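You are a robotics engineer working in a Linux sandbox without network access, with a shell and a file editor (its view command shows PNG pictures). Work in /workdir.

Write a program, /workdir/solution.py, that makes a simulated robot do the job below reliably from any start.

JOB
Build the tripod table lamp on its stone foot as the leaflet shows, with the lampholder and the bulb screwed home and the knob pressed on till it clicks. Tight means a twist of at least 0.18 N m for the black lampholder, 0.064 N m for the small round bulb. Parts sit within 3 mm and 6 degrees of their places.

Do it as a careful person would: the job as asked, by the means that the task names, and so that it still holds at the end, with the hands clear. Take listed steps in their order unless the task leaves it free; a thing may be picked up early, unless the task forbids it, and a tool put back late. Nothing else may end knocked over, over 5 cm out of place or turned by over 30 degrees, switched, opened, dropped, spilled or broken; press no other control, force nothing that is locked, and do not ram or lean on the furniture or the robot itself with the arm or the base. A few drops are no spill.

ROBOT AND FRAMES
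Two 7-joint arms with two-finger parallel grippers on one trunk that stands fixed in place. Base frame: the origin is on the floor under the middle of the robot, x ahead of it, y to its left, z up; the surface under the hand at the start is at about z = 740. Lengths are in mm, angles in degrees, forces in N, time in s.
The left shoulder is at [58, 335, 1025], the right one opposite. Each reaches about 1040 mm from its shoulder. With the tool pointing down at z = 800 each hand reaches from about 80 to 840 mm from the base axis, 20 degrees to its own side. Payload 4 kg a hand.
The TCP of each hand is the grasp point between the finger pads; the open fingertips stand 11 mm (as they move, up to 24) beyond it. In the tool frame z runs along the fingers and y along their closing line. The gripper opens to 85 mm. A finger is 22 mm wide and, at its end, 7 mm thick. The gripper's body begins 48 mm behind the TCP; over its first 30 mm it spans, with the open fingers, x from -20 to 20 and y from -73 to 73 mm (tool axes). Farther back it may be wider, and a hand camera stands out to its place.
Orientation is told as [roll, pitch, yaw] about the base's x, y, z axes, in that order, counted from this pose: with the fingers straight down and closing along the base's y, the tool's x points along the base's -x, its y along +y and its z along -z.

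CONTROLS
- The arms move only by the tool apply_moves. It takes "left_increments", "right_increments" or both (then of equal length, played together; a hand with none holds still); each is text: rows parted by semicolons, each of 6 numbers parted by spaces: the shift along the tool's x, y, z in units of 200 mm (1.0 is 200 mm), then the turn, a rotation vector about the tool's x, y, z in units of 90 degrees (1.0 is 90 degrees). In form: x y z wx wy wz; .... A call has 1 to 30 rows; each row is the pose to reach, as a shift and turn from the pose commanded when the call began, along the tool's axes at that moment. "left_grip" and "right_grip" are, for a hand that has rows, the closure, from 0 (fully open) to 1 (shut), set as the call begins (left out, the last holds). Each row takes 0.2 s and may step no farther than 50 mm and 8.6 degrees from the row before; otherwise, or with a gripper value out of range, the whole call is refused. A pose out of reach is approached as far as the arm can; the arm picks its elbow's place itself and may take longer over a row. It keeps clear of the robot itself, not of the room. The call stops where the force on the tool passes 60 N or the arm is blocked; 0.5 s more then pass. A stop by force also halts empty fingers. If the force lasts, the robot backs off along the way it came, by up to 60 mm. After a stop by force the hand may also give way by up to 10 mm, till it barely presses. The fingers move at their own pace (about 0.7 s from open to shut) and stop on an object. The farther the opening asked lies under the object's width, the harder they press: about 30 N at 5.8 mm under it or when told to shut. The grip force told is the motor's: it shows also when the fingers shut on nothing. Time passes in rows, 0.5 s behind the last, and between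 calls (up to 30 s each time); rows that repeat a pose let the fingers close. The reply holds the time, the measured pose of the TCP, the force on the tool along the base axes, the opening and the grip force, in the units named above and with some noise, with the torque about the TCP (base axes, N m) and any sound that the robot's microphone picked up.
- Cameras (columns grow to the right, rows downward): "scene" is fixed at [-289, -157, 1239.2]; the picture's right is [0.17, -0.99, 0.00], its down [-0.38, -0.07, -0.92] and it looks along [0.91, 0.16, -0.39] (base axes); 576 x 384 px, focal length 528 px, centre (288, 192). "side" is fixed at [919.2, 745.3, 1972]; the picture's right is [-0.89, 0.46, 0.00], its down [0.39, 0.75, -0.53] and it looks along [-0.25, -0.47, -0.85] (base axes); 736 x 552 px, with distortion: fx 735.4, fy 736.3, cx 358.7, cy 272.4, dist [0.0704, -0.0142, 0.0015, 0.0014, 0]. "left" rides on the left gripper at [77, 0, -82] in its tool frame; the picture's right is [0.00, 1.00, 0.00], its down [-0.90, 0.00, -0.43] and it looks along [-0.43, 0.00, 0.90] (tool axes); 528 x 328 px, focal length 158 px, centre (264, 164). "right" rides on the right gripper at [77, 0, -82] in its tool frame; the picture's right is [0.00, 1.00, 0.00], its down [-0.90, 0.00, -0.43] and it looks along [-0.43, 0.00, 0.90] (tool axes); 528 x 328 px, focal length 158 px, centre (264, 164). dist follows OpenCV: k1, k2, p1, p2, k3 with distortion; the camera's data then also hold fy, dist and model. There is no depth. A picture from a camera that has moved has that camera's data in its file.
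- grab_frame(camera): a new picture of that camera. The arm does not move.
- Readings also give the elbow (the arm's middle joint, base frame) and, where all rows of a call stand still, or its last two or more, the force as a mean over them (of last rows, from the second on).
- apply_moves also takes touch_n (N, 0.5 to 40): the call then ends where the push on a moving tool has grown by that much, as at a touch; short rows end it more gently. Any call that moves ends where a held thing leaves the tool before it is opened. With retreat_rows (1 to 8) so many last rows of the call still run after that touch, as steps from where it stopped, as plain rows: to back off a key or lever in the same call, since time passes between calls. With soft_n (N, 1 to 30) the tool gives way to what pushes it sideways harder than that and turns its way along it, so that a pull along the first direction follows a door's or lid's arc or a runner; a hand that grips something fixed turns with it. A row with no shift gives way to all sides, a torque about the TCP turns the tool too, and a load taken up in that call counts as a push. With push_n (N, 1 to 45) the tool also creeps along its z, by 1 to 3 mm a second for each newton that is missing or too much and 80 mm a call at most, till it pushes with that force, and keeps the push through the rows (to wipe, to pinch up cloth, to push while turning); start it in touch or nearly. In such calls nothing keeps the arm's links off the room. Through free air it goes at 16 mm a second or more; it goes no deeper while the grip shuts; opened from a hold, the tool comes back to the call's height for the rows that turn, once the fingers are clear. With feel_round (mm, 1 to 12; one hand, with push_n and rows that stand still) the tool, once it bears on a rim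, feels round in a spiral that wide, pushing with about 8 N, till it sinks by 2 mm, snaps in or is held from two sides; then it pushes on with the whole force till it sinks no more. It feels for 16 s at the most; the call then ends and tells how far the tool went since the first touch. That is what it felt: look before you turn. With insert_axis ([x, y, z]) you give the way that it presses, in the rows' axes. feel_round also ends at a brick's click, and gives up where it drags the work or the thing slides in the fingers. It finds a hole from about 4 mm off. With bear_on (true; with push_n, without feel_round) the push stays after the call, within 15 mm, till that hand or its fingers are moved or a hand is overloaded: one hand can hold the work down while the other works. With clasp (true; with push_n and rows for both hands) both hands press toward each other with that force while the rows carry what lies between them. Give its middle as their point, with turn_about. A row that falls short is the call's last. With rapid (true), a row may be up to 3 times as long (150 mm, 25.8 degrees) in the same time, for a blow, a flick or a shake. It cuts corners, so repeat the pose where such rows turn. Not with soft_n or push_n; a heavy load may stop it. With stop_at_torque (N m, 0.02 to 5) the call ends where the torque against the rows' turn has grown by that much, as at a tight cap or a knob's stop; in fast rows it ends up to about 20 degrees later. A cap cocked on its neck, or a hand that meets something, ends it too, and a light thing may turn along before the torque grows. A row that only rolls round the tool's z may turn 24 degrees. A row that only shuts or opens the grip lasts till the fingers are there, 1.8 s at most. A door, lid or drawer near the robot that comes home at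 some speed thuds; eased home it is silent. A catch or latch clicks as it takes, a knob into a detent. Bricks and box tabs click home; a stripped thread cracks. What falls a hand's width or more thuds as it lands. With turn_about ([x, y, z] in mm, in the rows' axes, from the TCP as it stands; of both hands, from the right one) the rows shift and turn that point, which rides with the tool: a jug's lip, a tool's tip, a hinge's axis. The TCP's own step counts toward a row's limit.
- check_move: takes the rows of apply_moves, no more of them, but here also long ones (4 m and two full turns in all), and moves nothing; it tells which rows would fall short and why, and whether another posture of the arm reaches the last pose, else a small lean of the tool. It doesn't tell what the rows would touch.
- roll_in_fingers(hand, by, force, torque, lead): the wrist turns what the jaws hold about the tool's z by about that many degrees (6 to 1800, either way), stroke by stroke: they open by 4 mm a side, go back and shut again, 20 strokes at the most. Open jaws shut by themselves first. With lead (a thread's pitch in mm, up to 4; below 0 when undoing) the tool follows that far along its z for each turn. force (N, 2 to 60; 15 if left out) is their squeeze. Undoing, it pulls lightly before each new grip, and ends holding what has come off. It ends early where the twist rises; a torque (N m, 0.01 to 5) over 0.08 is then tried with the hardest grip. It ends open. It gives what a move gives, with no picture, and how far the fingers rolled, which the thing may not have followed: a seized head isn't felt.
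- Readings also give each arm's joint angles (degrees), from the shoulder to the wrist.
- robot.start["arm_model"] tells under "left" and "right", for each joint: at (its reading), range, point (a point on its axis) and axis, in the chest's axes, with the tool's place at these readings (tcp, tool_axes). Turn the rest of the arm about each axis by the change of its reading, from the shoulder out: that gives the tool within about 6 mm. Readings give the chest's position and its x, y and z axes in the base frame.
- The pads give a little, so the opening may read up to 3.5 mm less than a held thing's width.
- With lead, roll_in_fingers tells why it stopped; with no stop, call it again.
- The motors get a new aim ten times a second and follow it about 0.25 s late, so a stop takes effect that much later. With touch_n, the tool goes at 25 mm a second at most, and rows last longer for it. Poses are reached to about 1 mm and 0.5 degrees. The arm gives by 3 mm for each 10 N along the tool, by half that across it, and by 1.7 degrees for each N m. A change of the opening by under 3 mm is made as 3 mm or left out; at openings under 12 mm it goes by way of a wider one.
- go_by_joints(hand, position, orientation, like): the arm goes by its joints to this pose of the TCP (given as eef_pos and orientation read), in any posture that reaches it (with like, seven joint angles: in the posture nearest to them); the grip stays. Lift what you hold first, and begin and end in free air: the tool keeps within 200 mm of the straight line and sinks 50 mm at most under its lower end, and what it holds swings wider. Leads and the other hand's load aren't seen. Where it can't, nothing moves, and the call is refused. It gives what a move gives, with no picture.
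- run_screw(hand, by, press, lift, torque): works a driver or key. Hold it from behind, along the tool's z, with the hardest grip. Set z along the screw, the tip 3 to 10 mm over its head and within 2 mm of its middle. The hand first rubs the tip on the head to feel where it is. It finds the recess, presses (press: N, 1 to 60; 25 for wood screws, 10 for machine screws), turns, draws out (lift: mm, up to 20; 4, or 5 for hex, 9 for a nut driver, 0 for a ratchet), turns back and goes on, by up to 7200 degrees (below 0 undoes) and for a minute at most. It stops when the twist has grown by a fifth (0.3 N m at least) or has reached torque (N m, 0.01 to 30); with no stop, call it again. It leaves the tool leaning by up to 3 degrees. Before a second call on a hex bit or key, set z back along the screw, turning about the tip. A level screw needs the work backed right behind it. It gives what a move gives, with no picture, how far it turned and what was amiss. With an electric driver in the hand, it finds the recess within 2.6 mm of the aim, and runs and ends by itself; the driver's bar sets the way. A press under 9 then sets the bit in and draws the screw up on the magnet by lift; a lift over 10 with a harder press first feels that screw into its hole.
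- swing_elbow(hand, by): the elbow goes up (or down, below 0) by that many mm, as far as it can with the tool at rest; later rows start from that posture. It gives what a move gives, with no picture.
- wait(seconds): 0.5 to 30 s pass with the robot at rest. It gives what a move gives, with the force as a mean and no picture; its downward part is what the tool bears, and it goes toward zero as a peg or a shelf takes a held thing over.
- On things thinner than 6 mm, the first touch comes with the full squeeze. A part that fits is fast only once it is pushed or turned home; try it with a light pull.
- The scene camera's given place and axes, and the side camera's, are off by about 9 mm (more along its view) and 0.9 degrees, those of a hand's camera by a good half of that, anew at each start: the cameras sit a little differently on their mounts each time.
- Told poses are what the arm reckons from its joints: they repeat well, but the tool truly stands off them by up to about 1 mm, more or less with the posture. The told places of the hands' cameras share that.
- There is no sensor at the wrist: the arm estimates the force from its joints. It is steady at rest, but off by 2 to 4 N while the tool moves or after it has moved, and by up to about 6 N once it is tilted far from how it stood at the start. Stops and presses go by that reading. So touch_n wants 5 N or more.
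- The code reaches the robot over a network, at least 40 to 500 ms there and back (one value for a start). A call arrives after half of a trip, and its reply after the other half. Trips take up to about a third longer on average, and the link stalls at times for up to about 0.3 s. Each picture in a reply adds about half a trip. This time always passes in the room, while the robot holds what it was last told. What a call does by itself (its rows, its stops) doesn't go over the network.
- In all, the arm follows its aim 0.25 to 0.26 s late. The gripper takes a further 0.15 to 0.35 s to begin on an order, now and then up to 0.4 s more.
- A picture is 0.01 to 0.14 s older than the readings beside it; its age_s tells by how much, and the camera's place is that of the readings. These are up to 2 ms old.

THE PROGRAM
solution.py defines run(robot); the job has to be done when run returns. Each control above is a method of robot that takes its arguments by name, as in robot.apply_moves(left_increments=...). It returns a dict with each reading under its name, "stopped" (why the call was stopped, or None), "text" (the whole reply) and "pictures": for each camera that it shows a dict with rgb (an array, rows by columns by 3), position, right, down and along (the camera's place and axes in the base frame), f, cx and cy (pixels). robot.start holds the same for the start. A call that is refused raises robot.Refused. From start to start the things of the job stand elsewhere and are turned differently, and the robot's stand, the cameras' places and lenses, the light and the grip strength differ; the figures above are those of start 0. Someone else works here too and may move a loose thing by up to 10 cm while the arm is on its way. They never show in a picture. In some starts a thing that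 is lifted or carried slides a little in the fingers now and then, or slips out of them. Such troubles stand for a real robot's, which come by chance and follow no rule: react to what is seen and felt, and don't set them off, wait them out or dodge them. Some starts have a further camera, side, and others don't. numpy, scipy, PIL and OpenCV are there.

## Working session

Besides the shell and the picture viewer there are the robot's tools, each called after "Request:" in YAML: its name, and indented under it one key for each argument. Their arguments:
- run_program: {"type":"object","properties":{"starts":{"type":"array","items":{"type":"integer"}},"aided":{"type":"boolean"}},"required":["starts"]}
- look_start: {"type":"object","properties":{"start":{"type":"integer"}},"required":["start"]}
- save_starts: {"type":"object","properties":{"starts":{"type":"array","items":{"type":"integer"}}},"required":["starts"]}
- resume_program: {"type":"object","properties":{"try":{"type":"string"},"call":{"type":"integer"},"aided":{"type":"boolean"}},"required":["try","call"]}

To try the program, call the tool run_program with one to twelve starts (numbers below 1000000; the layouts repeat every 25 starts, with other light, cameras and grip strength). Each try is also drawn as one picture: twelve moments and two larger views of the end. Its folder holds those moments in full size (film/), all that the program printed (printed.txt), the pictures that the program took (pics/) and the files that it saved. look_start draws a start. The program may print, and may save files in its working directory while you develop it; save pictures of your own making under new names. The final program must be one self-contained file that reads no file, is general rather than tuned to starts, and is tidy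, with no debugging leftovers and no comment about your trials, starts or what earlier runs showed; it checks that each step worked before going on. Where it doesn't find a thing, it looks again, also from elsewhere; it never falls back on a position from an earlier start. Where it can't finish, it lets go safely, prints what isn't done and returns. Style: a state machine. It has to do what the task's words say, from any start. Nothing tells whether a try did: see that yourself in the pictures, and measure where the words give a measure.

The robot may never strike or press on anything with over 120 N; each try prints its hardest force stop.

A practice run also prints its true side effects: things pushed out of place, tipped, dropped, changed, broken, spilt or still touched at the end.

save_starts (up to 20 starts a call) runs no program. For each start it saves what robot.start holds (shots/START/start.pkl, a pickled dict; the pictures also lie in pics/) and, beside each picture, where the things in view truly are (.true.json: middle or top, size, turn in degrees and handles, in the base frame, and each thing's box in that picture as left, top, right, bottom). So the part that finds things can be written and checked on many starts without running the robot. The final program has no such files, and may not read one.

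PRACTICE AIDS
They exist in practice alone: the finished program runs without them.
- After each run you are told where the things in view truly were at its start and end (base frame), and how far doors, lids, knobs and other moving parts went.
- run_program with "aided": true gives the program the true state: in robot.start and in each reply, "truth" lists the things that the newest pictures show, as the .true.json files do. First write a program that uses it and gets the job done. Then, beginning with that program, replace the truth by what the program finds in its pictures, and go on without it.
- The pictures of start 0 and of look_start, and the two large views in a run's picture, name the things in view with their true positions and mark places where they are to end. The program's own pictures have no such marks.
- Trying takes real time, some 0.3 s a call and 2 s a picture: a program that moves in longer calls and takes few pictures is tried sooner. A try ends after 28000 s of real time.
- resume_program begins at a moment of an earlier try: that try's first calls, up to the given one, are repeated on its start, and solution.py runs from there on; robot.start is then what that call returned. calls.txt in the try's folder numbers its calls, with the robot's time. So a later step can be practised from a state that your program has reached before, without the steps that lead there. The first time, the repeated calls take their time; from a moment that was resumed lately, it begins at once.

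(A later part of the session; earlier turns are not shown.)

```bash
cd /workdir && cat src/c_vision.py
```

```text
# ---------------------------------------------------------------- seeing

def band(values, low, high, soft):
    return np.clip(np.minimum(values - low, high - values) / soft + 0.5, 0, 1)


# Each colour is a range of lightness, redness and yellowness: logarithms, counted from the table's wood.
COLOURS = {
    "table": ((-0.55, 0.4), (-0.04, 0.04), (-0.08, 0.12)),
    "stone": ((-0.5, 0.3), (-0.14, -0.02), (-0.27, -0.09)),
    "wood": ((-0.85, -0.24), (0.005, 0.11), (-0.07, 0.11)),
    "oak": ((-0.9, 0.25), (0.04, 0.2), (0.09, 0.42)),
    "tan": ((-0.9, 0.4), (0.045, 0.3), (0.06, 0.6)),
    "brass": ((-1.2, 1.0), (-0.1, 0.3), (0.24, 2.0)),
    "navy": ((-3.0, -0.35), (-0.4, 0.0), (-2.0, -0.21)),
    "white": ((-0.08, 1.0), (-0.13, 0.02), (-0.3, -0.07)),
    "opal": ((-1.0, 1.0), (-0.13, 0.0), (-0.28, -0.07)),
    "black": ((-4.0, -0.35), (-0.2, 0.01), (-0.4, -0.08)),
    "cream": ((-0.22, 0.6), (-0.08, 0.04), (-0.13, 0.1)),
    "walnut": ((-1.3, -0.1), (0.11, 0.5), (0.03, 0.33)),
}


class Thing:
    """A thing of the job and where it was last seen."""

    def __init__(self, name, frame, shape=None, members=()):
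        self.name, self.frame, self.members = name, frame, {name, *members}
        self.kind = name.split()[0]
        self.shape = shape or SHAPES[self.kind]

    def at(self, frame):
        return Thing(self.name, frame, self.shape, self.members)

    @property
    def cloud(self):
        return self.frame.out(self.shape.cloud)


class Mount:
    """How a hand's camera truly sits on its tool, and how far its focal length is off."""

    def __init__(self):
        self.offset = np.zeros(7)
        self.known = self.fitted = False

    @property
    def frame(self):
        return CAMERA_MOUNT * Frame(self.offset[:3], turn(self.offset[3:6]))


# Points on a thing's edges: their normals in the picture, how far along these an edge was found, and how strong it is.
Edges = collections.namedtuple("Edges", "points normals shift strength weight step")


class View:
    """A picture of a hand's camera, with the tool's pose and what it held at that time."""

    def __init__(self, picture, mount, tool, opening, load=None):
        self.mount, self.tool, self.opening, self.loads = mount, tool, opening, [load] if load else []
        self.focal, self.centre = picture["f"], np.array([picture["cx"], picture["cy"]]) - 0.5
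        self.image = cv2.GaussianBlur(np.asarray(picture["rgb"], np.float32), (0, 0), 0.6)
        self.size = np.array(self.image.shape[1::-1])
        self.maps = {}
        self.tones = self.relative_tones()

    def relative_tones(self):
        logs = np.log(self.image + 4)
        tones = np.dstack([logs.mean(axis=2), logs[..., 0] - logs[..., 1], logs[..., :2].mean(axis=2) - logs[..., 2]])
        upper = tones[:self.size[1] * 3 // 5].reshape(-1, 3)
        lit = upper[upper[:, 0] > np.percentile(upper[:, 0], 35)]
        wooden = lit[lit[:, 2] > np.percentile(lit[:, 2], 90) - 0.12]
        return tones - np.median(wooden, axis=0) + (0.05, 0, 0)

    @property
    def camera(self):
        return self.tool * self.mount.frame

    def project(self, points):
        """Pixels and depths of points in the base frame."""
        local = self.camera.into(points)
        depth = local[..., 2]
        return local[..., :2] / np.maximum(depth, 3)[..., None] * (self.focal + self.mount.offset[6]) + self.centre, depth

    def inside(self, pixels, depth, border=3):
        return np.all((pixels > border) & (pixels < self.size - 1 - border), axis=-1) & (depth > 25)

    def rgb_at(self, pixels):
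        return cv2.remap(self.image, pixels.astype(np.float32), None, cv2.INTER_CUBIC, borderMode=cv2.BORDER_REPLICATE)

    def colour(self, name):
        """How much of this colour there is at each pixel; an edge counts as a colour too."""
        if name == "edge" and name not in self.maps:
            steps = np.sqrt(sum(np.sum(slope ** 2, axis=2) for slope in np.gradient(self.image, axis=(0, 1))))
            self.maps[name] = cv2.GaussianBlur(np.clip((steps - 4) / 8, 0, 1), (0, 0), 0.8)
        if name not in self.maps:
            light, red, yellow = np.moveaxis(self.tones, -1, 0)
            glare = 0.7 * np.clip(light - 0.05, 0, 0.5) * (name == "brass")
            self.maps[name] = np.prod([band(tone, *limits, soft) for tone, limits, soft in
                                       zip((light, red, yellow + glare), COLOURS[name], (0.2, 0.04, 0.06))], axis=0)
        return self.maps[name]

    def clear(self):
        """Where the picture is not covered by the hand or its load."""
        if "clear" not in self.maps:
            mask = np.ones(self.image.shape[:2], np.uint8)
            bodies = [self.tool.out(solid.corners) for solid in finger_solids(self.opening) + HAND_BODY[:1]]
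            for corners in bodies + [load.frame.out(solid.corners) for load in self.loads for solid in load.shape.solids]:
                pixels = self.project(corners)[0].clip(-3000, 3000)
                cv2.fillConvexPoly(mask, cv2.convexHull(pixels.astype(np.int32)), 0)
            self.maps["clear"] = cv2.erode(mask, np.ones((3, 3), np.uint8), iterations=2 if self.mount.known else 7)
        return self.maps["clear"]

    def blank(self, thing):
        """Takes no more notice of the colours where this thing is, but for a top that a part could lie on."""
        for solid in thing.shape.solids[thing.name in ("foot", *TRAYS):]:
            pixels, depth = self.project(thing.frame.out(solid.skin(25)))
            if np.any(depth > 25):
                hull = cv2.convexHull(np.round(pixels[depth > 25]).astype(np.int32))
                cv2.fillConvexPoly(self.clear(), hull, 0)
                cv2.polylines(self.clear(), [hull], True, 0, 2)

    def sample(self, name, points):
        """The share of a colour at these points, and whether they are in view."""
        pixels, depth = self.project(points)
        u, v = np.moveaxis(np.round(pixels.clip(0, self.size - 1)).astype(int), -1, 0)
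        return self.colour(name)[v, u], self.inside(pixels, depth) & (self.clear()[v, u] > 0)

    def hidden(self, points, others):
        eye = self.camera.p
        hidden = np.zeros(len(points), bool)
        for solid in finger_solids(self.opening) + HAND_BODY[:1]:
            hidden |= solid.hides(self.tool.into(points), self.tool.into(eye), 1.5 if self.mount.known else 5)
        for other in others:
            local, local_eye = other.frame.into(points), other.frame.into(eye)
            rays = unit(local - local_eye)
            for solid in other.shape.solids:
                near = np.linalg.norm(np.cross(rays, solid.middle - local_eye), axis=1) < solid.extent + 2
                if near.any():
                    hidden[near] |= solid.hides(local[near], local_eye, 1.0) & (solid.distance(local[near]) > 1.2)
        return hidden

    def edges(self, thing, reach, others=()):
        """Looks for a thing's edges near where they should be."""
        frame = thing.frame
        points, tangents, outward, steps, weights = thing.shape.outline(frame.into(self.camera.p))
        points, tangents, outward = frame.out(points), tangents @ frame.R.T, outward @ frame.R.T
        pixels, depth = self.project(points)
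        along = self.project(points + tangents * 0.5)[0] - pixels
        keep = self.inside(pixels, depth) & (np.linalg.norm(along, axis=1) > 0.1 * self.focal / np.maximum(depth, 1))
        if thing.name != "pads":
            keep &= ~self.hidden(points, [thing] + [other for other in [*others, *self.loads] if other.name not in thing.members])
        if not keep.any():
            return Edges(points[keep], pixels[keep], depth[keep], depth[keep], weights[keep], steps[keep])
        points, pixels, along, outward, steps = points[keep], pixels[keep], unit(along[keep]), outward[keep], steps[keep]
        normals = along[:, ::-1] * (1, -1)
        normals *= np.where(np.sum((self.project(points + outward * 0.5)[0] - pixels) * normals, axis=1) < 0, -1, 1)[:, None]
        offsets = np.arange(-reach - 1, reach + 1.01, 0.25)
        profile = 0
        for slide in (-0.7, 0, 0.7):
            profile = profile + self.rgb_at(pixels[:, None] + normals[:, None] * offsets[:, None] + along[:, None] * slide) / 3
        change, offsets = profile[:, :-4] - profile[:, 4:], offsets[2:-2]
        size = np.linalg.norm(change, axis=2)
        agree = np.einsum("nkc,nc->nk", change, steps) / (size + 1e-6)
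        size = size * np.where(steps.any(axis=1)[:, None], np.clip(0.3 + 2 * agree, 0.15, 1), 1)
        peaks = (size[:, 1:-1] >= size[:, 2:]) & (size[:, 1:-1] > size[:, :-2])
        merit = peaks * size[:, 1:-1] ** 0.7 * np.exp(-0.5 * (offsets[1:-1] / reach) ** 2)
        rows, best = np.arange(len(points)), merit.argmax(axis=1) + 1
        before, peak, after = size[rows, best - 1], size[rows, best], size[rows, best + 1]
        shift = offsets[best] + 0.125 * (before - after) / np.minimum(before - 2 * peak + after, -1e-6)
        found = merit.max(axis=1) > 0
        return Edges(points, normals, np.where(found, shift, 0), np.where(found, peak, 0), weights[keep], steps)

    def pulls(self, points, normals):
        """How far each edge moves along its normal in the picture for a shift of its point, and for the focal length."""
        camera = self.camera
        local = camera.into(points)
        across = np.sum(local[:, :2] * normals, axis=1) / local[:, 2]
        return (np.column_stack([normals, -across]) * (self.focal / local[:, 2:])) @ camera.R.T, across


ON_TABLE = (30, 30, 0, 0, 0, 30)
MOUNT_SPREAD = np.array([3.5, 3.5, 7, 0.5, 0.5, 0.5, 0.8])
EDGE_NOISE = 0.45


def fit(views, freedom, reaches, others=(), axes=EYE, mounts=(), pivot=None):
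    """Moves things until their edges lie on those in the pictures.

    freedom maps each thing to the spread of its shift along, and turn about, the given axes.
    The mounts that are named are adjusted too, and then the finger pads count as well.
    """
    things, mounts = list(freedom), list(mounts)
    spread = np.concatenate([np.array(freedom[t], float) for t in things] + [MOUNT_SPREAD for _ in mounts]
                            + [np.full(3, 0.35 if mounts else 0.0) for _ in views])
    state = np.zeros(len(spread))
    first_mount, first_view = 6 * len(things), 6 * len(things) + 7 * len(mounts)
    for k, mount in enumerate(mounts):
        state[first_mount + 7 * k:first_mount + 7 * k + 7] = mount.offset
    centres = [t.frame.p.copy() if pivot is None else t.frame.out(pivot) for t in things]
    free = spread > 0
    for reach in reaches:
        blocks, misses, weights = [], [], []
        for v, view in enumerate(views):
            pads = [Thing("pads", view.tool, pads_shape(view.opening))] if view.mount in mounts and view.opening > 40 else []
            for k, thing in enumerate(things + pads):
                points, normals, shift, strength, trust, _ = view.edges(thing, reach, others)
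                pull, across = view.pulls(points, normals)
                block = np.zeros((len(points), len(spread)))
                if k < len(things):
                    block[:, 6 * k:6 * k + 6] = np.hstack([pull @ axes, np.radians(np.cross(points - centres[k], pull)) @ axes])
                    block[:, first_view + 3 * v:first_view + 3 * v + 3] = -pull
                    shift = shift + pull @ state[first_view + 3 * v:first_view + 3 * v + 3]
                if view.mount in mounts:
                    camera, m = view.camera, first_mount + 7 * mounts.index(view.mount)
                    swing = np.radians(np.cross(points - camera.p, pull))
                    block[:, m:m + 7] = np.column_stack([-pull @ camera.R, -swing @ camera.R, across])
                blocks.append(block)
                misses.append(shift)
                weights.append(trust * np.clip((strength - 2) / 14, 0, 1) / EDGE_NOISE ** 2)
        if not blocks:
            return
        block, miss, weight = np.vstack(blocks)[:, free], np.concatenate(misses), np.concatenate(weights)
        move, prior = np.zeros(free.sum()), 1 / spread[free] ** 2
        for _ in range(6):
            robust = weight / (1 + ((miss - block @ move) / max(0.35, reach / 4)) ** 2)
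            move = np.linalg.solve(block.T @ (block * robust[:, None]) + np.diag(prior), block.T @ (robust * miss) - prior * state[free])
        step = np.zeros(len(spread))
        step[free] = move
        state += step
        for k, thing in enumerate(things):
            shift, spin = axes @ step[6 * k:6 * k + 3], turn(axes @ step[6 * k + 3:6 * k + 6])
            thing.frame = Frame(centres[k] + shift + spin @ (thing.frame.p - centres[k]), spin @ thing.frame.R)
            centres[k] = centres[k] + shift
        for k, mount in enumerate(mounts):
            mount.offset = state[first_mount + 7 * k:first_mount + 7 * k + 7].copy()


def seat_camera(views):
    """A first fit of one camera's mount: to the fingers, which alone stay the same in all its pictures."""
    view = copy.copy(views[0])
    view.image = np.percentile([v.image for v in views], 60, axis=0).astype(np.float32)
    tries = []
    for along in (0, -9, 9):
        view.mount.offset = np.r_[0, 0, along, np.zeros(4)]
        fit([view], {}, (12, 8, 5, 3, 2), mounts=[view.mount])
        tries.append((support([view], Thing("pads", view.tool, pads_shape(view.opening)))[0], view.mount.offset))
    view.mount.offset = max(tries, key=lambda entry: entry[0])[1]
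    view.mount.known = True


def support(views, thing, others=(), slack=1.0):
    """The share of a thing's edges that the pictures show where they should be, and how many were in view."""
    hits = []
    for view in views:
        edges = view.edges(thing, slack + 0.5, others)
        hits.append((np.abs(edges.shift) < slack) * np.clip((edges.strength - 4) / 5, 0, 1))
    hits = np.concatenate(hits)
    return (float(hits.mean()) if len(hits) else 0.0), len(hits)


SLIDES = grid(np.arange(-6, 6.1, 0.5), np.arange(-8, 12.1), np.arange(-10, 10.1))
NO_SLIDES = grid(*[np.linspace(-0.4, 0.4, 5)] * 3)
SLIDE_SPREAD = np.array([2.5, 4.0, 4.0])


def swung(points, angles):
    """The points turned about y by each of these angles."""
    c, s, (x, y, z) = np.cos(np.radians(angles)), np.sin(np.radians(angles)), np.moveaxis(points, -1, 0)
    return np.stack(np.broadcast_arrays(x * c + z * s, y, z * c - x * s), axis=-1)


class Imprint:
    """The edges of a held part just as the hand's own camera first saw them, to tell later how it has slid.

    A slide is a shift along the tool's x and z, and a turn about its closing line.
    """

    def __init__(self, view, load):
        self.shape = WHOLE[load.kind]
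        edges = view.edges(Thing(load.name, load.frame, self.shape), 2.0)
        pull, sure = view.pulls(edges.points, edges.normals)[0], np.clip((edges.strength - 4) / 6, 0, 1)
        self.points = load.frame.into(edges.points + pull * (sure * edges.shift / np.sum(pull ** 2, axis=1))[:, None])
        self.normals, self.yellow = edges.normals, edges.step @ YELLOW > 0.9
        self.weights = np.where(self.yellow, 4.0, 0.4 + 0.6 * sure)

    def scores(self, view, hold, slides, touch):
        shifts, angles = np.insert(slides[:, None, :2], 1, 0, axis=2), slides[:, 2:]
        pixels = view.project(view.tool.out(swung(hold.out(self.points), angles) + shifts))[0]
        rgb = np.array([view.rgb_at(pixels + self.normals * k) for k in (-1.5, -0.5, 0.5, 1.5)])
        inner, edge, outer = np.linalg.norm(np.diff(rgb, axis=0), axis=-1)
        centred = np.exp(-0.8 * ((outer - inner) / (edge + 3)) ** 2) * np.clip(2 * edge / (inner + outer + 1e-3), 0, 1) ** 2
        evidence = centred * edge / (edge + 8)
        eyes = hold.into(swung(view.mount.frame.p - shifts, -angles))[:, 0]
        for k in np.flatnonzero(self.yellow):
            yellowness = np.log((rgb[::3, :, k, :2].mean(axis=-1) + 15) / (rgb[::3, :, k, 2] + 15))
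            evidence[:, k] *= np.clip((yellowness[0] - yellowness[1] - 0.02) / 0.06, 0, 1)
            evidence[:, k] *= ~self.shape.solids[-1].hides(eyes, self.points[k], 1.0)
        scores = 40 * evidence @ self.weights / self.weights.sum() - 0.5 * np.sum((slides / SLIDE_SPREAD) ** 2, axis=1)
        if touch:
            misses = touch[0].out(swung(hold.p, angles) + shifts)[:, 0, 2] - touch[1]
            scores -= np.minimum(0.5 * (misses / 1.2) ** 2, 4.5)
        return scores

    def slide(self, view, hold, touch=None):
        """The likeliest slide from this hold, and by how much it beats none. A touch is a tool pose and the part's height in it."""
        best = np.zeros(3)
        for steps in (SLIDES, *(grid(*[np.linspace(-size, size, 9)] * 3) for size in (1.1, 0.4))):
            scores = self.scores(view, hold, best + steps, touch)
            best = best + steps[scores.argmax()]
        return Frame((best[0], 0, best[1]), turn((0, best[2], 0))), scores.max() - self.scores(view, hold, NO_SLIDES, touch).max()


def slide_from_aside(view, tool, opening, load):
    """How a load has slid in another hand's fingers, by a picture from its side: (the share of its edges seen, the slide)."""
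    hand = Thing("hand", tool, Shape(0, 0))
    hand.shape.solids = hand_solids(opening + 4)
    hold, found = tool.inverse() * load.frame, []
    for z, angle in itertools.product((-3, 3, 9), range(-15, 16, 3)):
        thing = Thing(load.name, tool * Frame(UP * z, turn((0, angle, 0))) * hold, WHOLE[load.kind])
        fit([view], {thing: (4, 0, 4, 0, 4, 0)}, (3, 2, 1.5), [hand], tool.R, pivot=hold.inverse().p)
        slide = tool.inverse() * thing.frame * hold.inverse()
        found.append((support([view], thing, [hand], 0.7)[0], slide))
    return max(found, key=lambda entry: entry[0] - 0.003 * norm(entry[1].p))


def likeness(views, shape, places, axes=EYE, patches=None):
    """How well the colours in the pictures agree with the shape standing at each of these places, with these axes or each its own."""
    score, scale = np.zeros(len(places)), 0.0
    for colour, points, weight in patches or shape.patches:
        at = places[:, None] + points @ np.swapaxes(axes, -1, -2)
        total, count = np.zeros(len(places)), np.zeros(len(places))
        for view in views:
            share, seen = view.sample(colour, at)
            trust = seen * np.minimum(1.0, 400 / np.linalg.norm(places - view.camera.p, axis=1))[:, None] ** 3
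            total += (share * trust).sum(axis=1)
            count += trust.sum(axis=1)
        score += weight * total / (count + 0.12 * len(points))
        scale += max(weight, 0)
    return score / scale


def scan(views, shape, places, turns, count=3):
    """The likeliest frames of a shape among these places and turns, by colour."""
    rough_patches = [(colour, points[::max(1, len(points) // 4)], weight) for colour, points, weight in shape.patches[:2]]
    found = []
    for axes in turns:
        rough = likeness(views, shape, places, axes, rough_patches)
        likely = places[np.argsort(-rough)[:300 + 3000 // len(turns)]]
        scores = likeness(views, shape, likely, axes)
        found += [(scores[i], likely[i], axes) for i in np.argsort(-scores)[:200]]
    best = []
    for _, place, axes in sorted(found, key=lambda entry: -entry[0]):
        if all(norm(place - other.p) > 0.5 * max(shape.radius, 15) for other in best):
            best.append(Frame(place, axes))
            if len(best) == count:
                break
    return best


def tumbled(views, thing, middle):
    """A thing's frame, shifted and tipped about its middle to where the colours agree best: by ever narrower random tries."""
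    random, mean, spread = np.random.default_rng(0), np.array([0, 0, 5.0, 0, 0, 0]), np.diag([7.0, 7, 7, 14, 14, 8]) ** 2
    for _ in range(9):
        tries = np.vstack([mean, random.multivariate_normal(mean, spread, 500)])
        axes = Rotation.from_rotvec(tries[:, 3:], degrees=True).as_matrix() @ thing.frame.R
        places = thing.frame.out(middle) + tries[:, :3] - axes @ middle
        order = np.argsort(-likeness(views, thing.shape, places, axes))
        mean, spread = tries[order[:40]].mean(axis=0), 0.8 * np.cov(tries[order[:40]].T) + 0.3 * spread
    return Frame(places[order[0]], axes[order[0]])


def yaws(angles):
    return [turn((0, 0, angle)) for angle in angles]


def lightness(views, points):
    """The mean lightness that the pictures show at these points."""
    total, count = 0.0, 1e-6
    for view in views:
        pixels, depth = view.project(points)
        u, v = np.moveaxis(np.round(pixels.clip(0, view.size - 1)).astype(int), -1, 0)
        trust = view.inside(pixels, depth) * view.clear()[v, u] / np.maximum(depth, 100) ** 2 * 1e5
        total, count = total + view.tones[v, u, 0] * trust, count + trust
    return total / count


# The three marks that tell how a round thing is turned: their radii, their height, and whether they are light or dark.
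MARKS = {"foot": ((48, 51, 54), FOOT_TOP, -1), "shade": (range(38, 70, 5), 91.5, 1)}


def turn_by_marks(views, thing, radii, z, sign):
    """Turns a thing so that its three marks lie where the pictures are lightest (sign 1) or darkest (sign -1)."""
    angles = np.arange(-60, 60, 1.5)
    marks = np.array([[heading(angle + mark) * r + UP * z for mark in SOCKET_ANGLES for r in radii] for angle in angles])
    thing.frame = spun(thing.frame, angles[np.argmax(sign * lightness(views, thing.frame.out(marks)).mean(axis=1))])


def turn_by_shaft(views, foot):
    """Turns the foot by thirds till its shaft is where the pictures show one; tells whether that was plain to see."""
    frames = [spun(foot.frame, angle) for angle in (0, 120, 240)]
    strengths = [np.concatenate([view.edges(Thing("shaft", frame), 1.5, [foot]).strength for view in views]) for frame in frames]
    marks = np.array([np.median(strength) if len(strength) else 0.0 for strength in strengths])
    foot.frame = frames[marks.argmax()]
    log("shaft", marks)  #dbg
    return marks.max() > 1.8 * np.median(marks) + 1


def area(centre, half, spacing, z):
    steps = np.arange(-(half // spacing), half // spacing + 1) * spacing
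    x, y = np.meshgrid(centre[0] + steps, centre[1] + steps)
    return np.column_stack([x.ravel(), y.ravel(), np.full(x.size, float(z))])
```

```bash
cd /workdir && cat src/d_arm.py src/e_scene.py
```

```text
# ---------------------------------------------------------------- arms

WRIST_BACK = 310.0
UPPER_ARM, FOREARM = 420.8, 314.4
WRIST_REACH = (255.0, 730.0)
FULL_OPENING = 85.0


def rows_text(rows):
    return ";".join(" ".join("%.5f" % v for v in row) for row in rows)


class Arm:
    """One arm: keeps its commanded pose and turns tool poses into rows."""

    def __init__(self, robot, side):
        self.robot, self.side, self.reply = robot, side, robot.start
        model = robot.start["arm_model"][side]
        chest = Frame(robot.start["chest position"], np.array(robot.start["chest axes"]).T)
        self.shoulder = chest.out(model["point"][1])
        self.outward = np.sign(self.shoulder[1])
        self.roll_sign = -np.sign(np.dot(model["axis"][6], model["tool_axes"][2]))
        self.aim = self.measured()
        self.clicked = False

    def read(self, key):
        return self.reply[self.side + "_" + key]

    @property
    def tool(self):
        R = Rotation.from_euler("xyz", self.read("orientation"), degrees=True).as_matrix()
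        return Frame(self.read("eef_pos"), R @ np.diag([-1.0, 1.0, -1.0]))

    @property
    def opening(self):
        return float(self.read("opening"))

    @property
    def force(self):
        return np.array(self.read("wrist_force"), float)

    def measured(self):
        tool = self.tool
        rough = self.bearing_to(tool) + self.roll_sign * self.read("joint angles")[6]
        azimuth = rough + wrap(bearing(tool.R[:, 1]) + 90 - rough)
        pose = Pose(tool.p, azimuth, np.degrees(np.arctan2(tool.R[2, 0], -tool.R[2, 2])))
        pose.R = tool.R
        return pose

    def trim(self, point=(0, 0, 0)):
        """In free air: takes up what lies between the commanded pose and the measured one, at this point of the tool."""
        if norm(turn_of(self.tool.R @ self.aim.R.T)) > 0.7:
            self.aim = self.measured()
        else:
            self.aim = copy.copy(self.aim)
            self.aim.p = self.aim.p + self.tool.out(point) - self.aim.out(point)

    def wrist(self, pose):
        return pose.p - pose.R[:, 2] * WRIST_BACK - self.shoulder

    def bearing_to(self, pose):
        return bearing(self.wrist(pose))

    def twist(self, pose):
        """How far the hand is rolled from the middle of its range at this pose."""
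        return wrap(pose.azimuth - self.bearing_to(pose))

    def unwound(self, pose):
        """The same pose, its azimuth counted the way round that the wrist can roll."""
        return Pose(pose.p, self.bearing_to(pose) + self.twist(pose), pose.tilt)

    def ease(self, pose):
        """How far inside its reach and its joints' ranges the arm is at this pose, in about mm."""
        wrist = self.wrist(pose)
        span = norm(wrist)
        corner = np.arccos(np.clip((span ** 2 + FOREARM ** 2 - UPPER_ARM ** 2) / (2 * span * FOREARM), -1, 1))
        slope = np.arcsin(wrist[2] / span) - corner
        forearm = heading(bearing(wrist)) * np.cos(slope) + UP * np.sin(slope)
        x, y, z = pose.R.T
        hinge = np.cross(z, forearm)
        bend = np.degrees(np.arccos(np.clip(forearm @ z, -1, 1)))
        bend_down = np.degrees(np.arctan2(hinge @ heading(bearing(wrist) - 90), forearm @ z))
        roll, way = np.degrees(np.arctan2(hinge @ x, hinge @ y)), bearing(wrist) * self.outward
        return min(WRIST_REACH[1] - span, span - WRIST_REACH[0], 3 * (114 - bend), 3 * (bend_down - 5),
                   2 * (158 - max(abs(roll), abs(self.twist(pose)))), norm(wrist[:2]) - 130,
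                   3 * (115 - way), 3 * (68 + way), wrist[1] * self.outward + 620)

    def polar(self, pose):
        """A pose told by its wrist's bearing and distance, the TCP's height, the twist and the tilt."""
        return np.array([self.bearing_to(pose), norm(self.wrist(pose)[:2]), pose.p[2], pose.azimuth - self.bearing_to(pose), pose.tilt])

    def from_polar(self, polar, least=0.0):
        """The pose told that way; rolled back, and drawn in or out, as far as it takes to be in reach."""
        way, distance, z, twist, tilt = polar
        azimuth = way + np.clip(twist, -150, 150)
        back = tool_axes(azimuth, tilt)[:, 2] * WRIST_BACK
        rise = z - back[2] - self.shoulder[2]
        limits = np.sqrt(np.maximum((np.array(WRIST_REACH) + (least + 1, -least - 1)) ** 2 - rise ** 2, 0))
        for change in (*sorted(range(-240, 240, 8), key=abs), 0):
            pose = Pose(self.shoulder + heading(way) * (np.clip(distance, *limits) + change) + back, azimuth, tilt).at_height(z)
            if self.ease(pose) >= least:
                break
        return pose

    def within_reach(self, pose, least=0.0):
        return pose if self.ease(pose) >= least else self.from_polar(self.polar(pose), least)

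    def poses_along(self, waypoints, step, turn_step):
        poses, last = [], self.aim
        for pose in waypoints:
            swing = np.hypot(pose.azimuth - last.azimuth, pose.tilt - last.tilt)
            count = int(max(1, np.ceil(norm(pose.p - last.p) / step), np.ceil(swing / turn_step)))
            poses += [last.toward(pose, (i + 1) / count) for i in range(count)]
            last = pose
        return poses

    def rows_to(self, poses):
        rows, last = [], np.zeros(3)
        for pose in poses:
            short = turn_of(self.aim.R.T @ pose.R)
            last = min((short, short - 360 * unit(short)), key=lambda way: norm(way - last))
            rows.append(np.r_[self.aim.into(pose.p) / 200, last / 90])
        return rows_text(rows)

    def play(self, poses, opening=None, **options):
        """One call of apply_moves; returns why it stopped, or None."""
        options[self.side + "_increments"] = self.rows_to(poses)
        if opening is not None:
            options[self.side + "_grip"] = float(np.clip(1 - opening / FULL_OPENING, 0, 1))
        self.reply = self.robot.apply_moves(**options)
        stopped = self.reply["stopped"]
        if not stopped:
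            self.aim = poses[-1]
        elif "row's line" in stopped:
            line = poses[-1].p - self.aim.p
            self.aim = self.aim.toward(poses[-1], (self.tool.p - self.aim.p) @ line / max(line @ line, 1e-6))
        else:
            self.aim = self.measured()
        self.clicked |= any(sound in self.reply["text"] for sound in ("snap", "click"))
        return stopped

    def follow(self, waypoints, step=45.0, turn_step=8.2, opening=None, **options):
        """Goes through the waypoints; returns why it stopped, or None."""
        poses = self.poses_along(waypoints, step, turn_step)
        for i in range(0, len(poses), 30):
            stopped = self.play(poses[i:i + 30], opening, **options)
            if stopped:
                return stopped
            if norm(self.aim.p - self.tool.p) > 8:
                return "fell short"
        return None

    def set_opening(self, opening):
        self.play([self.aim], opening)

    def rest(self, seconds=0.5):
        self.reply = self.robot.wait(seconds=seconds)

    def go_by_joints(self, pose, like):
        """In free air: goes to a pose, in the posture nearest to these joint angles."""
        angles = Rotation.from_matrix(pose.R @ np.diag([-1.0, 1.0, -1.0])).as_euler("xyz", degrees=True)
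        try:
            self.reply = self.robot.go_by_joints(hand=self.side, position=pose.p.tolist(), orientation=angles.tolist(), like=list(like))
        except self.robot.Refused:
            log("go_by_joints refused")  #dbg
            return False
        self.aim = self.measured() if self.reply["stopped"] else self.unwound(pose)
        return not self.reply["stopped"]

    def reset_aim(self):
        """Makes the pose that is measured the one that is commanded."""
        self.aim = self.measured()
        self.go_by_joints(self.aim, self.read("joint angles"))


# ---------------------------------------------------------------- the scene

CELL = 4.0
MAP_CORNER, MAP_SIZE = np.array([-400.0, -1200.0]), np.array([480, 600])
TRAVEL_MARGIN = 12.0
TRAVEL_FLOOR = TABLE_Z + ROD_TOP + 30


class Scene:
    """The things on the table. A rider stands in a tray or on the foot, and goes where that goes."""

    def __init__(self):
        self.things, self.riders, self.last_seen = {}, {}, {}
        self.unseen_top = TABLE_Z + SHAPES["leaflet"].height
        self.ground = None

    def __getitem__(self, name):
        return self.things[name]

    def copy(self):
        scene = copy.copy(self)
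        scene.things, scene.riders = {name: thing.at(thing.frame) for name, thing in self.things.items()}, dict(self.riders)
        return scene

    def mark_ground(self):
        """Takes it that all things have been seen, and that there is table between them."""
        outline = self.cloud() * (1, 1, 0)
        self.unseen_top, self.ground = TABLE_Z, Solid(np.vstack([outline, outline + UP * 2 * TABLE_Z]))

    def place(self, name, frame, shape=None):
        """The thing stands by itself at this frame."""
        self.riders.pop(name, None)
        if shape or name not in self.things:
            self.things[name] = Thing(name, frame, shape)
        self.things[name].frame = frame
        for rider, (base, slot) in self.riders.items():
            if base == name:
                self.things[rider].frame = frame * slot

    def seat(self, name, base, slot):
        self.place(name, self.things[base].frame * slot, SHAPES[name.split()[0]])
        self.riders[name] = (base, slot)

    def remove(self, name):
        self.riders.pop(name, None)
        self.last_seen[name] = self.things.pop(name).frame

    def base_of(self, name):
        return self.riders[name][0] if name in self.riders else name

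    def slots(self, base):
        return {name: slot for name, (other, slot) in self.riders.items() if other == base}

    def group(self, name):
        """The thing together with what stands in or on it, as one."""
        thing = self.things[name]
        return joined(name, thing.frame, self.slots(name)) if self.slots(name) else thing.at(thing.frame)

    def groups(self, without=()):
        return [self.group(name) for name in self.things if name not in self.riders and name not in without]

    def standing(self, without=()):
        return [thing for name, thing in self.things.items() if name not in without]

    def cloud(self, without=()):
        return np.vstack([np.zeros((0, 3))] + [thing.cloud for thing in self.standing(without)])


def joined(base, frame, slots):
    pieces = [(SHAPES[name.split()[0]], slot, 0.5) for name, slot in slots.items()]
    pieces.insert(len(pieces) if base in TRAYS else 0, (SHAPES[base.split()[0]], Frame(), 1.0))
    shape = Shape(SHAPES[base.split()[0]].radius, max(piece.height + slot.p[2] for piece, slot, _ in pieces))
    for piece in pieces:
        shape.include(*piece)
    return Thing(base, frame, shape, slots)


class Heights:
    """The tops of all things as a map, grown by a margin."""

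    def __init__(self, cloud, floor=TABLE_Z, margin=TRAVEL_MARGIN):
        tops = np.full(MAP_SIZE, floor, np.float32)
        np.maximum.at(tops, self.cells(cloud), cloud[:, 2])
        size = 2 * int(np.ceil(margin / CELL)) + 1
        self.tops = cv2.dilate(tops, cv2.getStructuringElement(cv2.MORPH_ELLIPSE, (size, size))) + margin
        self.margin = margin

    def free(self, places):
        """Those of these places that lie on top, with nothing on them."""
        return places[np.abs(self.tops[self.cells(places)] - self.margin - places[:, 2]) < 2]

    def surfaces(self, places):
        """These places, and those above them on top of whatever stands there."""
        tops = np.column_stack([places[:, :2], self.tops[self.cells(places)] - self.margin])
        return np.vstack([places, tops[tops[:, 2] > places[:, 2] + 2]])

    @staticmethod
    def cells(points):
        return tuple(((points[:, :2] - MAP_CORNER) / CELL).astype(int).clip(0, MAP_SIZE - 1).T)

    def lift(self, pose, skin):
        """How much higher the hand and its load must be to pass over everything."""
        points = pose.out(skin)
        return float((self.tops[self.cells(points)] - points[:, 2]).max())

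    def above(self, pose, skin):
        return pose.shifted(UP * max(0.0, self.lift(pose, skin)))


def clearance(pose, opening, cloud, cap=15.0):
    """The gap between the hand and the nearest of these points, or between its body and the table."""
    local = pose.into(cloud)
    local = local[(np.abs(local[:, 0] - 24) < 84 + cap) & (np.abs(local[:, 1]) < 75 + cap) & (local[:, 2] < 25 + cap)]
    gap = min(cap, pose.out(BODY_CORNERS)[:, 2].min() - TABLE_Z)
    for solid in hand_solids(opening):
        low, high = solid.corners.min(axis=0) - cap, solid.corners.max(axis=0) + cap
        near = local[np.all((local > low) & (local < high), axis=1)]
        if len(near):
            gap = min(gap, float(solid.distance(near).min()))
    return gap


def routes(arm, start, goal, skin):
    """Ways from one pose to another, as (rise, crossing, descent, whether it is a roomy one); the roomier ones first."""
    a, b = arm.polar(start), arm.polar(goal)
    extent = max(norm(goal.p - start.p), 3 * abs(b[3] - a[3]), 5 * abs(b[4] - a[4]), 10 * abs(b[0] - a[0]))
    if extent < 130:
        yield [], [start.toward(goal, share) for share in np.linspace(0, 1, int(extent / 12) + 2)[1:]], [], True
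    level = max(a[2], b[2])
    floor = max(level, TRAVEL_FLOOR - min(((pose.out(skin) - pose.p)[:, 2].min() for pose in (start, goal))))
    high, low = list(floor + np.arange(0, 200, 30)), list(np.arange(floor - 30, level - 1, -30))
    plain, bowed = ((0, 0), (0, 1)), ((-70, 0), (70, 0), (-150, 0))
    for heights, shapes in ((high, plain), (high, bowed), (low, plain + bowed)):
        for z, (bow, upright) in itertools.product(heights, shapes):
            shares = np.linspace(0, 1, int((extent + 3 * abs(bow)) / 12) + 2)
            way = a + (b - a) * shares[:, None]
            way[:, 1] += bow * np.sin(np.pi * shares)
            way[:, 2] = z
            way[:, 4] *= 1 - upright * np.sin(np.pi * shares)
            crossing = [arm.from_polar(polar) for polar in way]
            rise = [arm.from_polar(np.r_[a[:2], h, a[3:]]) for h in np.arange(z, a[2] + 3, -14)[::-1]]
            descent = [arm.from_polar(np.r_[b[:2], h, b[3:]]) for h in np.arange(z - 14, b[2] + 3, -14)]
            yield rise, crossing[1:], descent + [goal], heights is high and not bow
    for offsets in np.random.default_rng(0).uniform((-12, -130, 0, 0, 0), (12, 60, 200, 0, 0), (300, 2, 5)):
        up, down = a + offsets[0], b + offsets[1]
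        yield *([arm.from_polar(polar) for polar in np.linspace(p, q, count)[1:]] for p, q, count in
                ((a, up, 16), (up, down, int(extent / 12) + 16))), [arm.from_polar(polar) for polar in np.linspace(down, b, 16)[1:-1]] + [goal], False


def find_route(arm, start, goal, skin, heights):
    """The first way that is in reach and clear of everything, or None."""
    least = min(0.0, arm.ease(start), arm.ease(goal)) - 3
    for route in routes(arm, start, goal, skin):
        if all(arm.ease(pose) >= least and heights.lift(pose, skin) < 2 for stretch in route[:3] for pose in stretch):
            return route
    return None
```

```bash
cd /workdir && sed -n 1,240p src/f_hands.py
```

```text
# ---------------------------------------------------------------- parts and grips

TILTS = {25: 0, 15: 2, 35: 3, 0: 6, 45: 8, 55: 14, -15: 16}
ROUND = np.arange(0, 360, 15)
HOLDER_SEAT = 160.4
HOLDER_TOP = HOLDER_SEAT + 34


class Part:
    """How a part is held and where it goes.

    It is `width` wide in the fingers, whose lowest corner is `low` above its underside and which bear
    `bearing_at` above that. The levels are those of its underside above the table: it passes over the
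    lamp at `top`, meets its mate at `mouth`, comes to `rest`, and after screwing or pressing is at `seat`.
    """

    stands = True

    def __init__(self, width, low, bearing_at, top, mouth, rest, seat=None, spins=ROUND, tilts=TILTS, slack=16.0):
        self.width, self.low, self.bearing_at = width, low, bearing_at
        self.top, self.mouth, self.rest, self.seat = top, mouth, rest, seat or rest
        self.spins, self.tilts, self.wide = spins, tilts, min(FULL_OPENING, width + slack)

    def grips(self):
        """The ways to hold it, as (cost, the tool in the part's frame)."""
        for tilt, cost in self.tilts.items():
            side, t = (1 if tilt >= 0 else -1), np.radians(abs(tilt))
            ahead = (PAD_HALF - 0.1 * abs(tilt) - self.bearing_at * np.sin(t)) / np.cos(t)
            R = tool_axes(0, tilt)
            grip = Frame(np.array([-side * ahead, 0, self.low]) - R @ (-side * PAD_HALF, 0, finger_tip(self.width)), R)
            for half_turn in (0, 180)[:1 if self.spins is ROUND else 2]:
                yield cost, standing(0, 0, 0, half_turn) * grip

    def pinches(self, shape):
        """The lines on which the fingers can close however it lies, as (cost, width, the part's spin, a frame with y along the line)."""
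        for spin in self.spins:
            yield 0, self.width, spin, Frame((0, 0, self.low + self.bearing_at))
        if shape.height < 40:
            yield 4, shape.height, 0, Frame(shape.middle, turn((90, 0, 0)))

    def paths(self, scene):
        """The ways onto the foot, as frames of the part on the foot: from its seat up to where it comes in."""
        return [[standing(0, 0, z) for z in (self.seat, self.top + 14)]]

    def homes(self, scene):
        """The free slots that it fits into, as (tray, frame)."""
        return []


class Knob(Part):
    def paths(self, scene):
        return [[standing(SHAFT_OUT, 0, z) for z in (self.seat, self.top + 25)]]


class Bulb(Part):
    def homes(self, scene):
        return [("board", BOARD_SLOTS["bulb"])]


class Leg(Part):
    stands = False

    def pinches(self, shape):
        yield 0, 12, 0, Frame((-41, 0, 109), turn((0, 0, 90)))
        for cost, x, z in ((0, -26, 84), (2, -31, 93), (4, -20.5, 58), (8, -10, 37)):
            yield cost, self.width, 0, Frame((x, 0, z))
            yield cost, 11, 0, Frame((x, 0, z), turn((0, -27, 0)) @ turn((0, 0, 90)))

    def homes(self, scene):
        taken = [slot.p for slot in scene.slots("rack").values()]
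        return [("rack", standing(20.45, slot.p[1], 0, yaw) * standing(-20.45, -slot.p[1], 0) * slot)
                for slot in RACK_SLOTS.values() for yaw in (0, 180) if all(norm(slot.p - other) > 10 for other in taken)]

    def grips(self):
        for lean, cost in ((15, 0), (7, 1), (25, 1), (0, 3), (35, 5), (-10, 8), (-20, 12)):
            for x, z, extra in ((-26, 84, 0), (-31, 93, 2), (-35, 103, 5)):
                for azimuth, tilt, blind in ((0, -lean, 0), (180, lean, 14 if 0 < lean < 20 else 3)):
                    R = tool_axes(azimuth, tilt)
                    yield cost + extra + blind, Frame(np.array([x, 0, z]) - R[:, 2] * (finger_tip(self.width) - 11), R)

    def paths(self, scene):
        taken = [slot.yaw for name, slot in scene.slots("foot").items() if name in RACK_SLOTS]
        return [[standing(0, 0, 0, angle) * standing(SOCKET_OUT + x, 0, z) for x, z in ((0, self.seat), (0, self.top + 10), (16, self.top + 22))]
                for angle in SOCKET_ANGLES if all(abs(wrap(angle - other)) > 30 for other in taken)]


LEG = Leg(10, 0, 0, FOOT_TOP, FOOT_TOP, FOOT_TOP - SOCKET_DEPTH, spins=(0,), slack=10)
FOOT = Part(8, 135, 12, 0, 0, 0, slack=22)
PARTS = {
    "knob": Knob(22, 4, 7, SHAFT_TOP, SHAFT_TOP, 24.5, 23, tilts={15: 0, 25: 2, 35: 6}),
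    "leg 1": LEG,
    "leg 2": LEG,
    "leg 3": LEG,
    "collar": Part(41, 2.5, 8, ROD_TOP, ROD_TOP - 12, 109.6),
    "bead": Part(26, 2.5, 6, ROD_TOP, ROD_TOP, 125.6),
    "sleeve": Part(15, 3, 8, ROD_TOP, ROD_TOP, 141.5),
    "cup": Part(62, 2, 6, ROD_TOP, ROD_TOP, 157.5),
    "holder": Part(26, 17, 9, ROD_TOP, ROD_TOP, 166.2, HOLDER_SEAT, tilts={0: 0}),
    "cover": Part(33, 15, 10, HOLDER_TOP, HOLDER_TOP, HOLDER_SEAT),
    "bulb": Bulb(39, 36, 11, HOLDER_TOP, HOLDER_TOP, 186.3, 177, tilts={0: 0}),
    "tube": Part(56, 66, 14, 244, ROD_TOP, HOLDER_SEAT, slack=22),
    "shade": Part(62, 83, 10, 253, 169.5, 162, spins=(0, 120, 240), slack=18),
}
THREADS = {"holder": (1.25, 0.34), "bulb": (2.8, 0.125)}  # lead in mm, tightening torque in N m


def levelled(frame, pivot=(0, 0, 0)):
    """The nearest pose with a level closing line that leaves this point of the tool where it is."""
    pose = Pose(frame.p, bearing(frame.R[:, 1]) + 90, np.degrees(np.arctan2(frame.R[2, 0], -frame.R[2, 2])))
    return pose.shifted(frame.out(pivot) - pose.out(pivot))


def merit(arm, frames, opening, cloud, beat=-1e3):
    """How good a row of tool poses is for this arm, or None if it won't do or can't beat a given merit."""
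    poses = [levelled(frame) for frame in frames]
    ease = min(arm.ease(pose) for pose in poses)
    worth = -14 * np.exp(-max(ease, 0) / 18) - abs(arm.twist(poses[0])) / 60
    if ease < 0 or worth < beat:
        return None
    room = clearance(poses[0], opening, cloud)
    for a, b in zip(poses, poses[1:]):
        steps = int(norm(b.p - a.p) / 14) + 1
        for i in range(steps):
            if room < 0.5:
                return None
            room = min(room, clearance(a.shifted((b.p - a.p) * (i + 1) / steps), opening, cloud))
    return None if room < 0.5 else worth - 20 * np.exp(-room / 3)


def best_path(arm, paths, grip, opening, cloud):
    """Of these paths of a part, the best for the arm that holds it with this grip: (merit, path), or None."""
    best = None
    for path in sorted(paths, key=lambda path: abs(arm.twist(levelled(path[0] * grip)))):
        worth = merit(arm, [frame * grip for frame in path], opening, cloud, best[0] if best else -1e3)
        if worth is not None and (not best or worth > best[0]):
            best = (worth, path)
    return best


# Who takes a part: with which grip, bearing `width` apart and opening to `wide`, and the part spun by how much.
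# Its path is told in the frame of a base (the foot or a tray), or with no base ends on the table.
Plan = collections.namedtuple("Plan", "worth hand grip width wide spin base path")


def plan_put(scene, name, hand, grip):
    """The best way onto the foot for a part held with this grip, or None."""
    part, foot = PARTS[name], scene["foot"].frame
    paths = [[foot * spun(frame, spin) for frame in path] for path in part.paths(scene) for spin in part.spins]
    best = best_path(hand, paths, grip, part.wide, scene.cloud([name]))
    return best and Plan(best[0], hand, grip, part.width, part.wide, 0, "foot", [foot.inverse() * frame for frame in best[1]])


def stands_ready(scene, name):
    return name in scene.riders or PARTS[name].stands and scene[name].frame.lean < 5


def plan_part(scene, name, hands):
    """The best way to take a part and put it on the foot, or None."""
    thing, part, cloud = scene[name], PARTS[name], scene.cloud([name])
    lifts = [[spun(thing.frame, spin).shifted(UP * z) for z in (0, 35)] for spin in part.spins]
    best = None
    for (cost, grip), hand in itertools.product(sorted(part.grips(), key=lambda way: way[0]), hands * stands_ready(scene, name)):
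        cost += 0 if hand.mount.fitted else 3
        take = (not best or -cost - 1 > best.worth) and best_path(hand, lifts, grip, part.wide, cloud)
        put = take and (not best or take[0] - cost - 0.5 > best.worth) and plan_put(scene, name, hand, grip)
        if put and (not best or take[0] + put.worth - cost > best.worth):
            best = put._replace(worth=take[0] + put.worth - cost, spin=take[1][0].yaw - thing.frame.yaw)
    return best


STEEPEST = (-42, 67)
OFF_LEVEL = 22.0


def slope(frame):
    """How far a tool's closing line is off level."""
    return float(np.degrees(np.arcsin(min(1.0, abs(frame.R[2, 1])))))


def workable(frame, off_level):
    return slope(frame) < off_level and STEEPEST[0] < levelled(frame).tilt < STEEPEST[1]


def drawn_up(grip, width, shape, frame, margin):
    """The grip drawn up till the fingertips are this much above the lowest point of the part, which lies at this frame."""
    tips = (frame * grip).out([(x, 0, finger_tip(width)) for x in (-PAD_HALF, PAD_HALF)])
    lift = max(0.0, frame.out(shape.cloud)[:, 2].min() + margin - tips[:, 2].min())
    return grip * Frame((frame * grip).R[2] * (lift, 0, lift))


def free_spots(scene, name, hand):
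    """A few places on the table, clear of the other things and of where the part is now, and handy for this arm."""
    places = area(scene["foot"].frame.p, 450, 15, TABLE_Z)
    gaps, inside = cKDTree(scene.cloud()[:, :2]).query(places[:, :2])[0], -scene.ground.distance(places + UP * 200)
    awkward = np.abs(np.linalg.norm(places - hand.shoulder, axis=1) - 600) + np.maximum(0, -places[:, 1] * hand.outward)
    size = np.linalg.norm(WHOLE[name.split()[0]].cloud - WHOLE[name.split()[0]].middle, axis=1).max()
    worths, spots = np.minimum(gaps, 100) + np.minimum(inside, 60) - awkward / 4, []
    for k in np.argsort(-worths):
        if gaps[k] > min(size, 76) + 8 and inside[k] > 0 and len(spots) < 4 and all(norm(places[k] - spot) > 70 for spot in spots):
            spots.append(places[k])
    return spots


def berths(scene, name, hand, axes):
    """Where a part can be put down, as (cost, base, paths): ready for use and at no cost, or lying, or turned as it is."""
    kind, part, spots = name.split()[0], PARTS[name], free_spots(scene, name, hand)
    for tray, slot in () if part.stands else part.homes(scene):
        mouth = scene[tray].frame.out(slot.out(UP * 7))
        yield 0, tray, [[standing(*mouth[:2], TABLE_Z + z, (scene[tray].frame * slot).yaw) for z in (slot.p[2], 36, 50)]]
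    rests = [(30 * bool(frame.lean), frame) for _, frame in RESTS[kind][not part.stands:] if frame.lean < 179]
    for cost, rest in rests + [(0, WHOLE[kind].flip)] * (kind in EITHER_WAY_UP) + [(45, WHOLE[kind].laid(axes))]:
        yield cost, None, [[standing(*spot, yaw).shifted(UP * z) * rest for z in (0, 40)] for spot in spots for yaw in range(0, 360, 20)]


class Prospects:
    """The merit of the step that would follow if a part were put down here or there."""

    def __init__(self, scene, name, hands):
        self.scene, self.name, self.hands, self.known = scene, name, hands, {}
        self.shape = WHOLE[name.split()[0]]

    def key(self, frame):
        return tuple(np.round(frame.out([(0, 0, 0), (0, 0, 50), self.shape.middle]), -1).ravel())

    def at_most(self, frame):
        return self.known.get(self.key(frame), 0.0)

    def worth(self, base, frame):
        if self.key(frame) not in self.known:
            scene, name = self.scene.copy(), self.name
            scene.place(name, frame * self.shape.flip if name in EITHER_WAY_UP and frame.lean > 135 else frame, self.shape)
            if base:
                scene.seat(name, base, scene[base].frame.inverse() * frame)
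            plan = plan_part(scene, name, self.hands) if stands_ready(scene, name) else plan_rest(scene, name, self.hands, True)
            self.known[self.key(frame)] = plan.worth if plan else -50.0 if stands_ready(scene, name) else -90.0
        return self.known[self.key(frame)]
```

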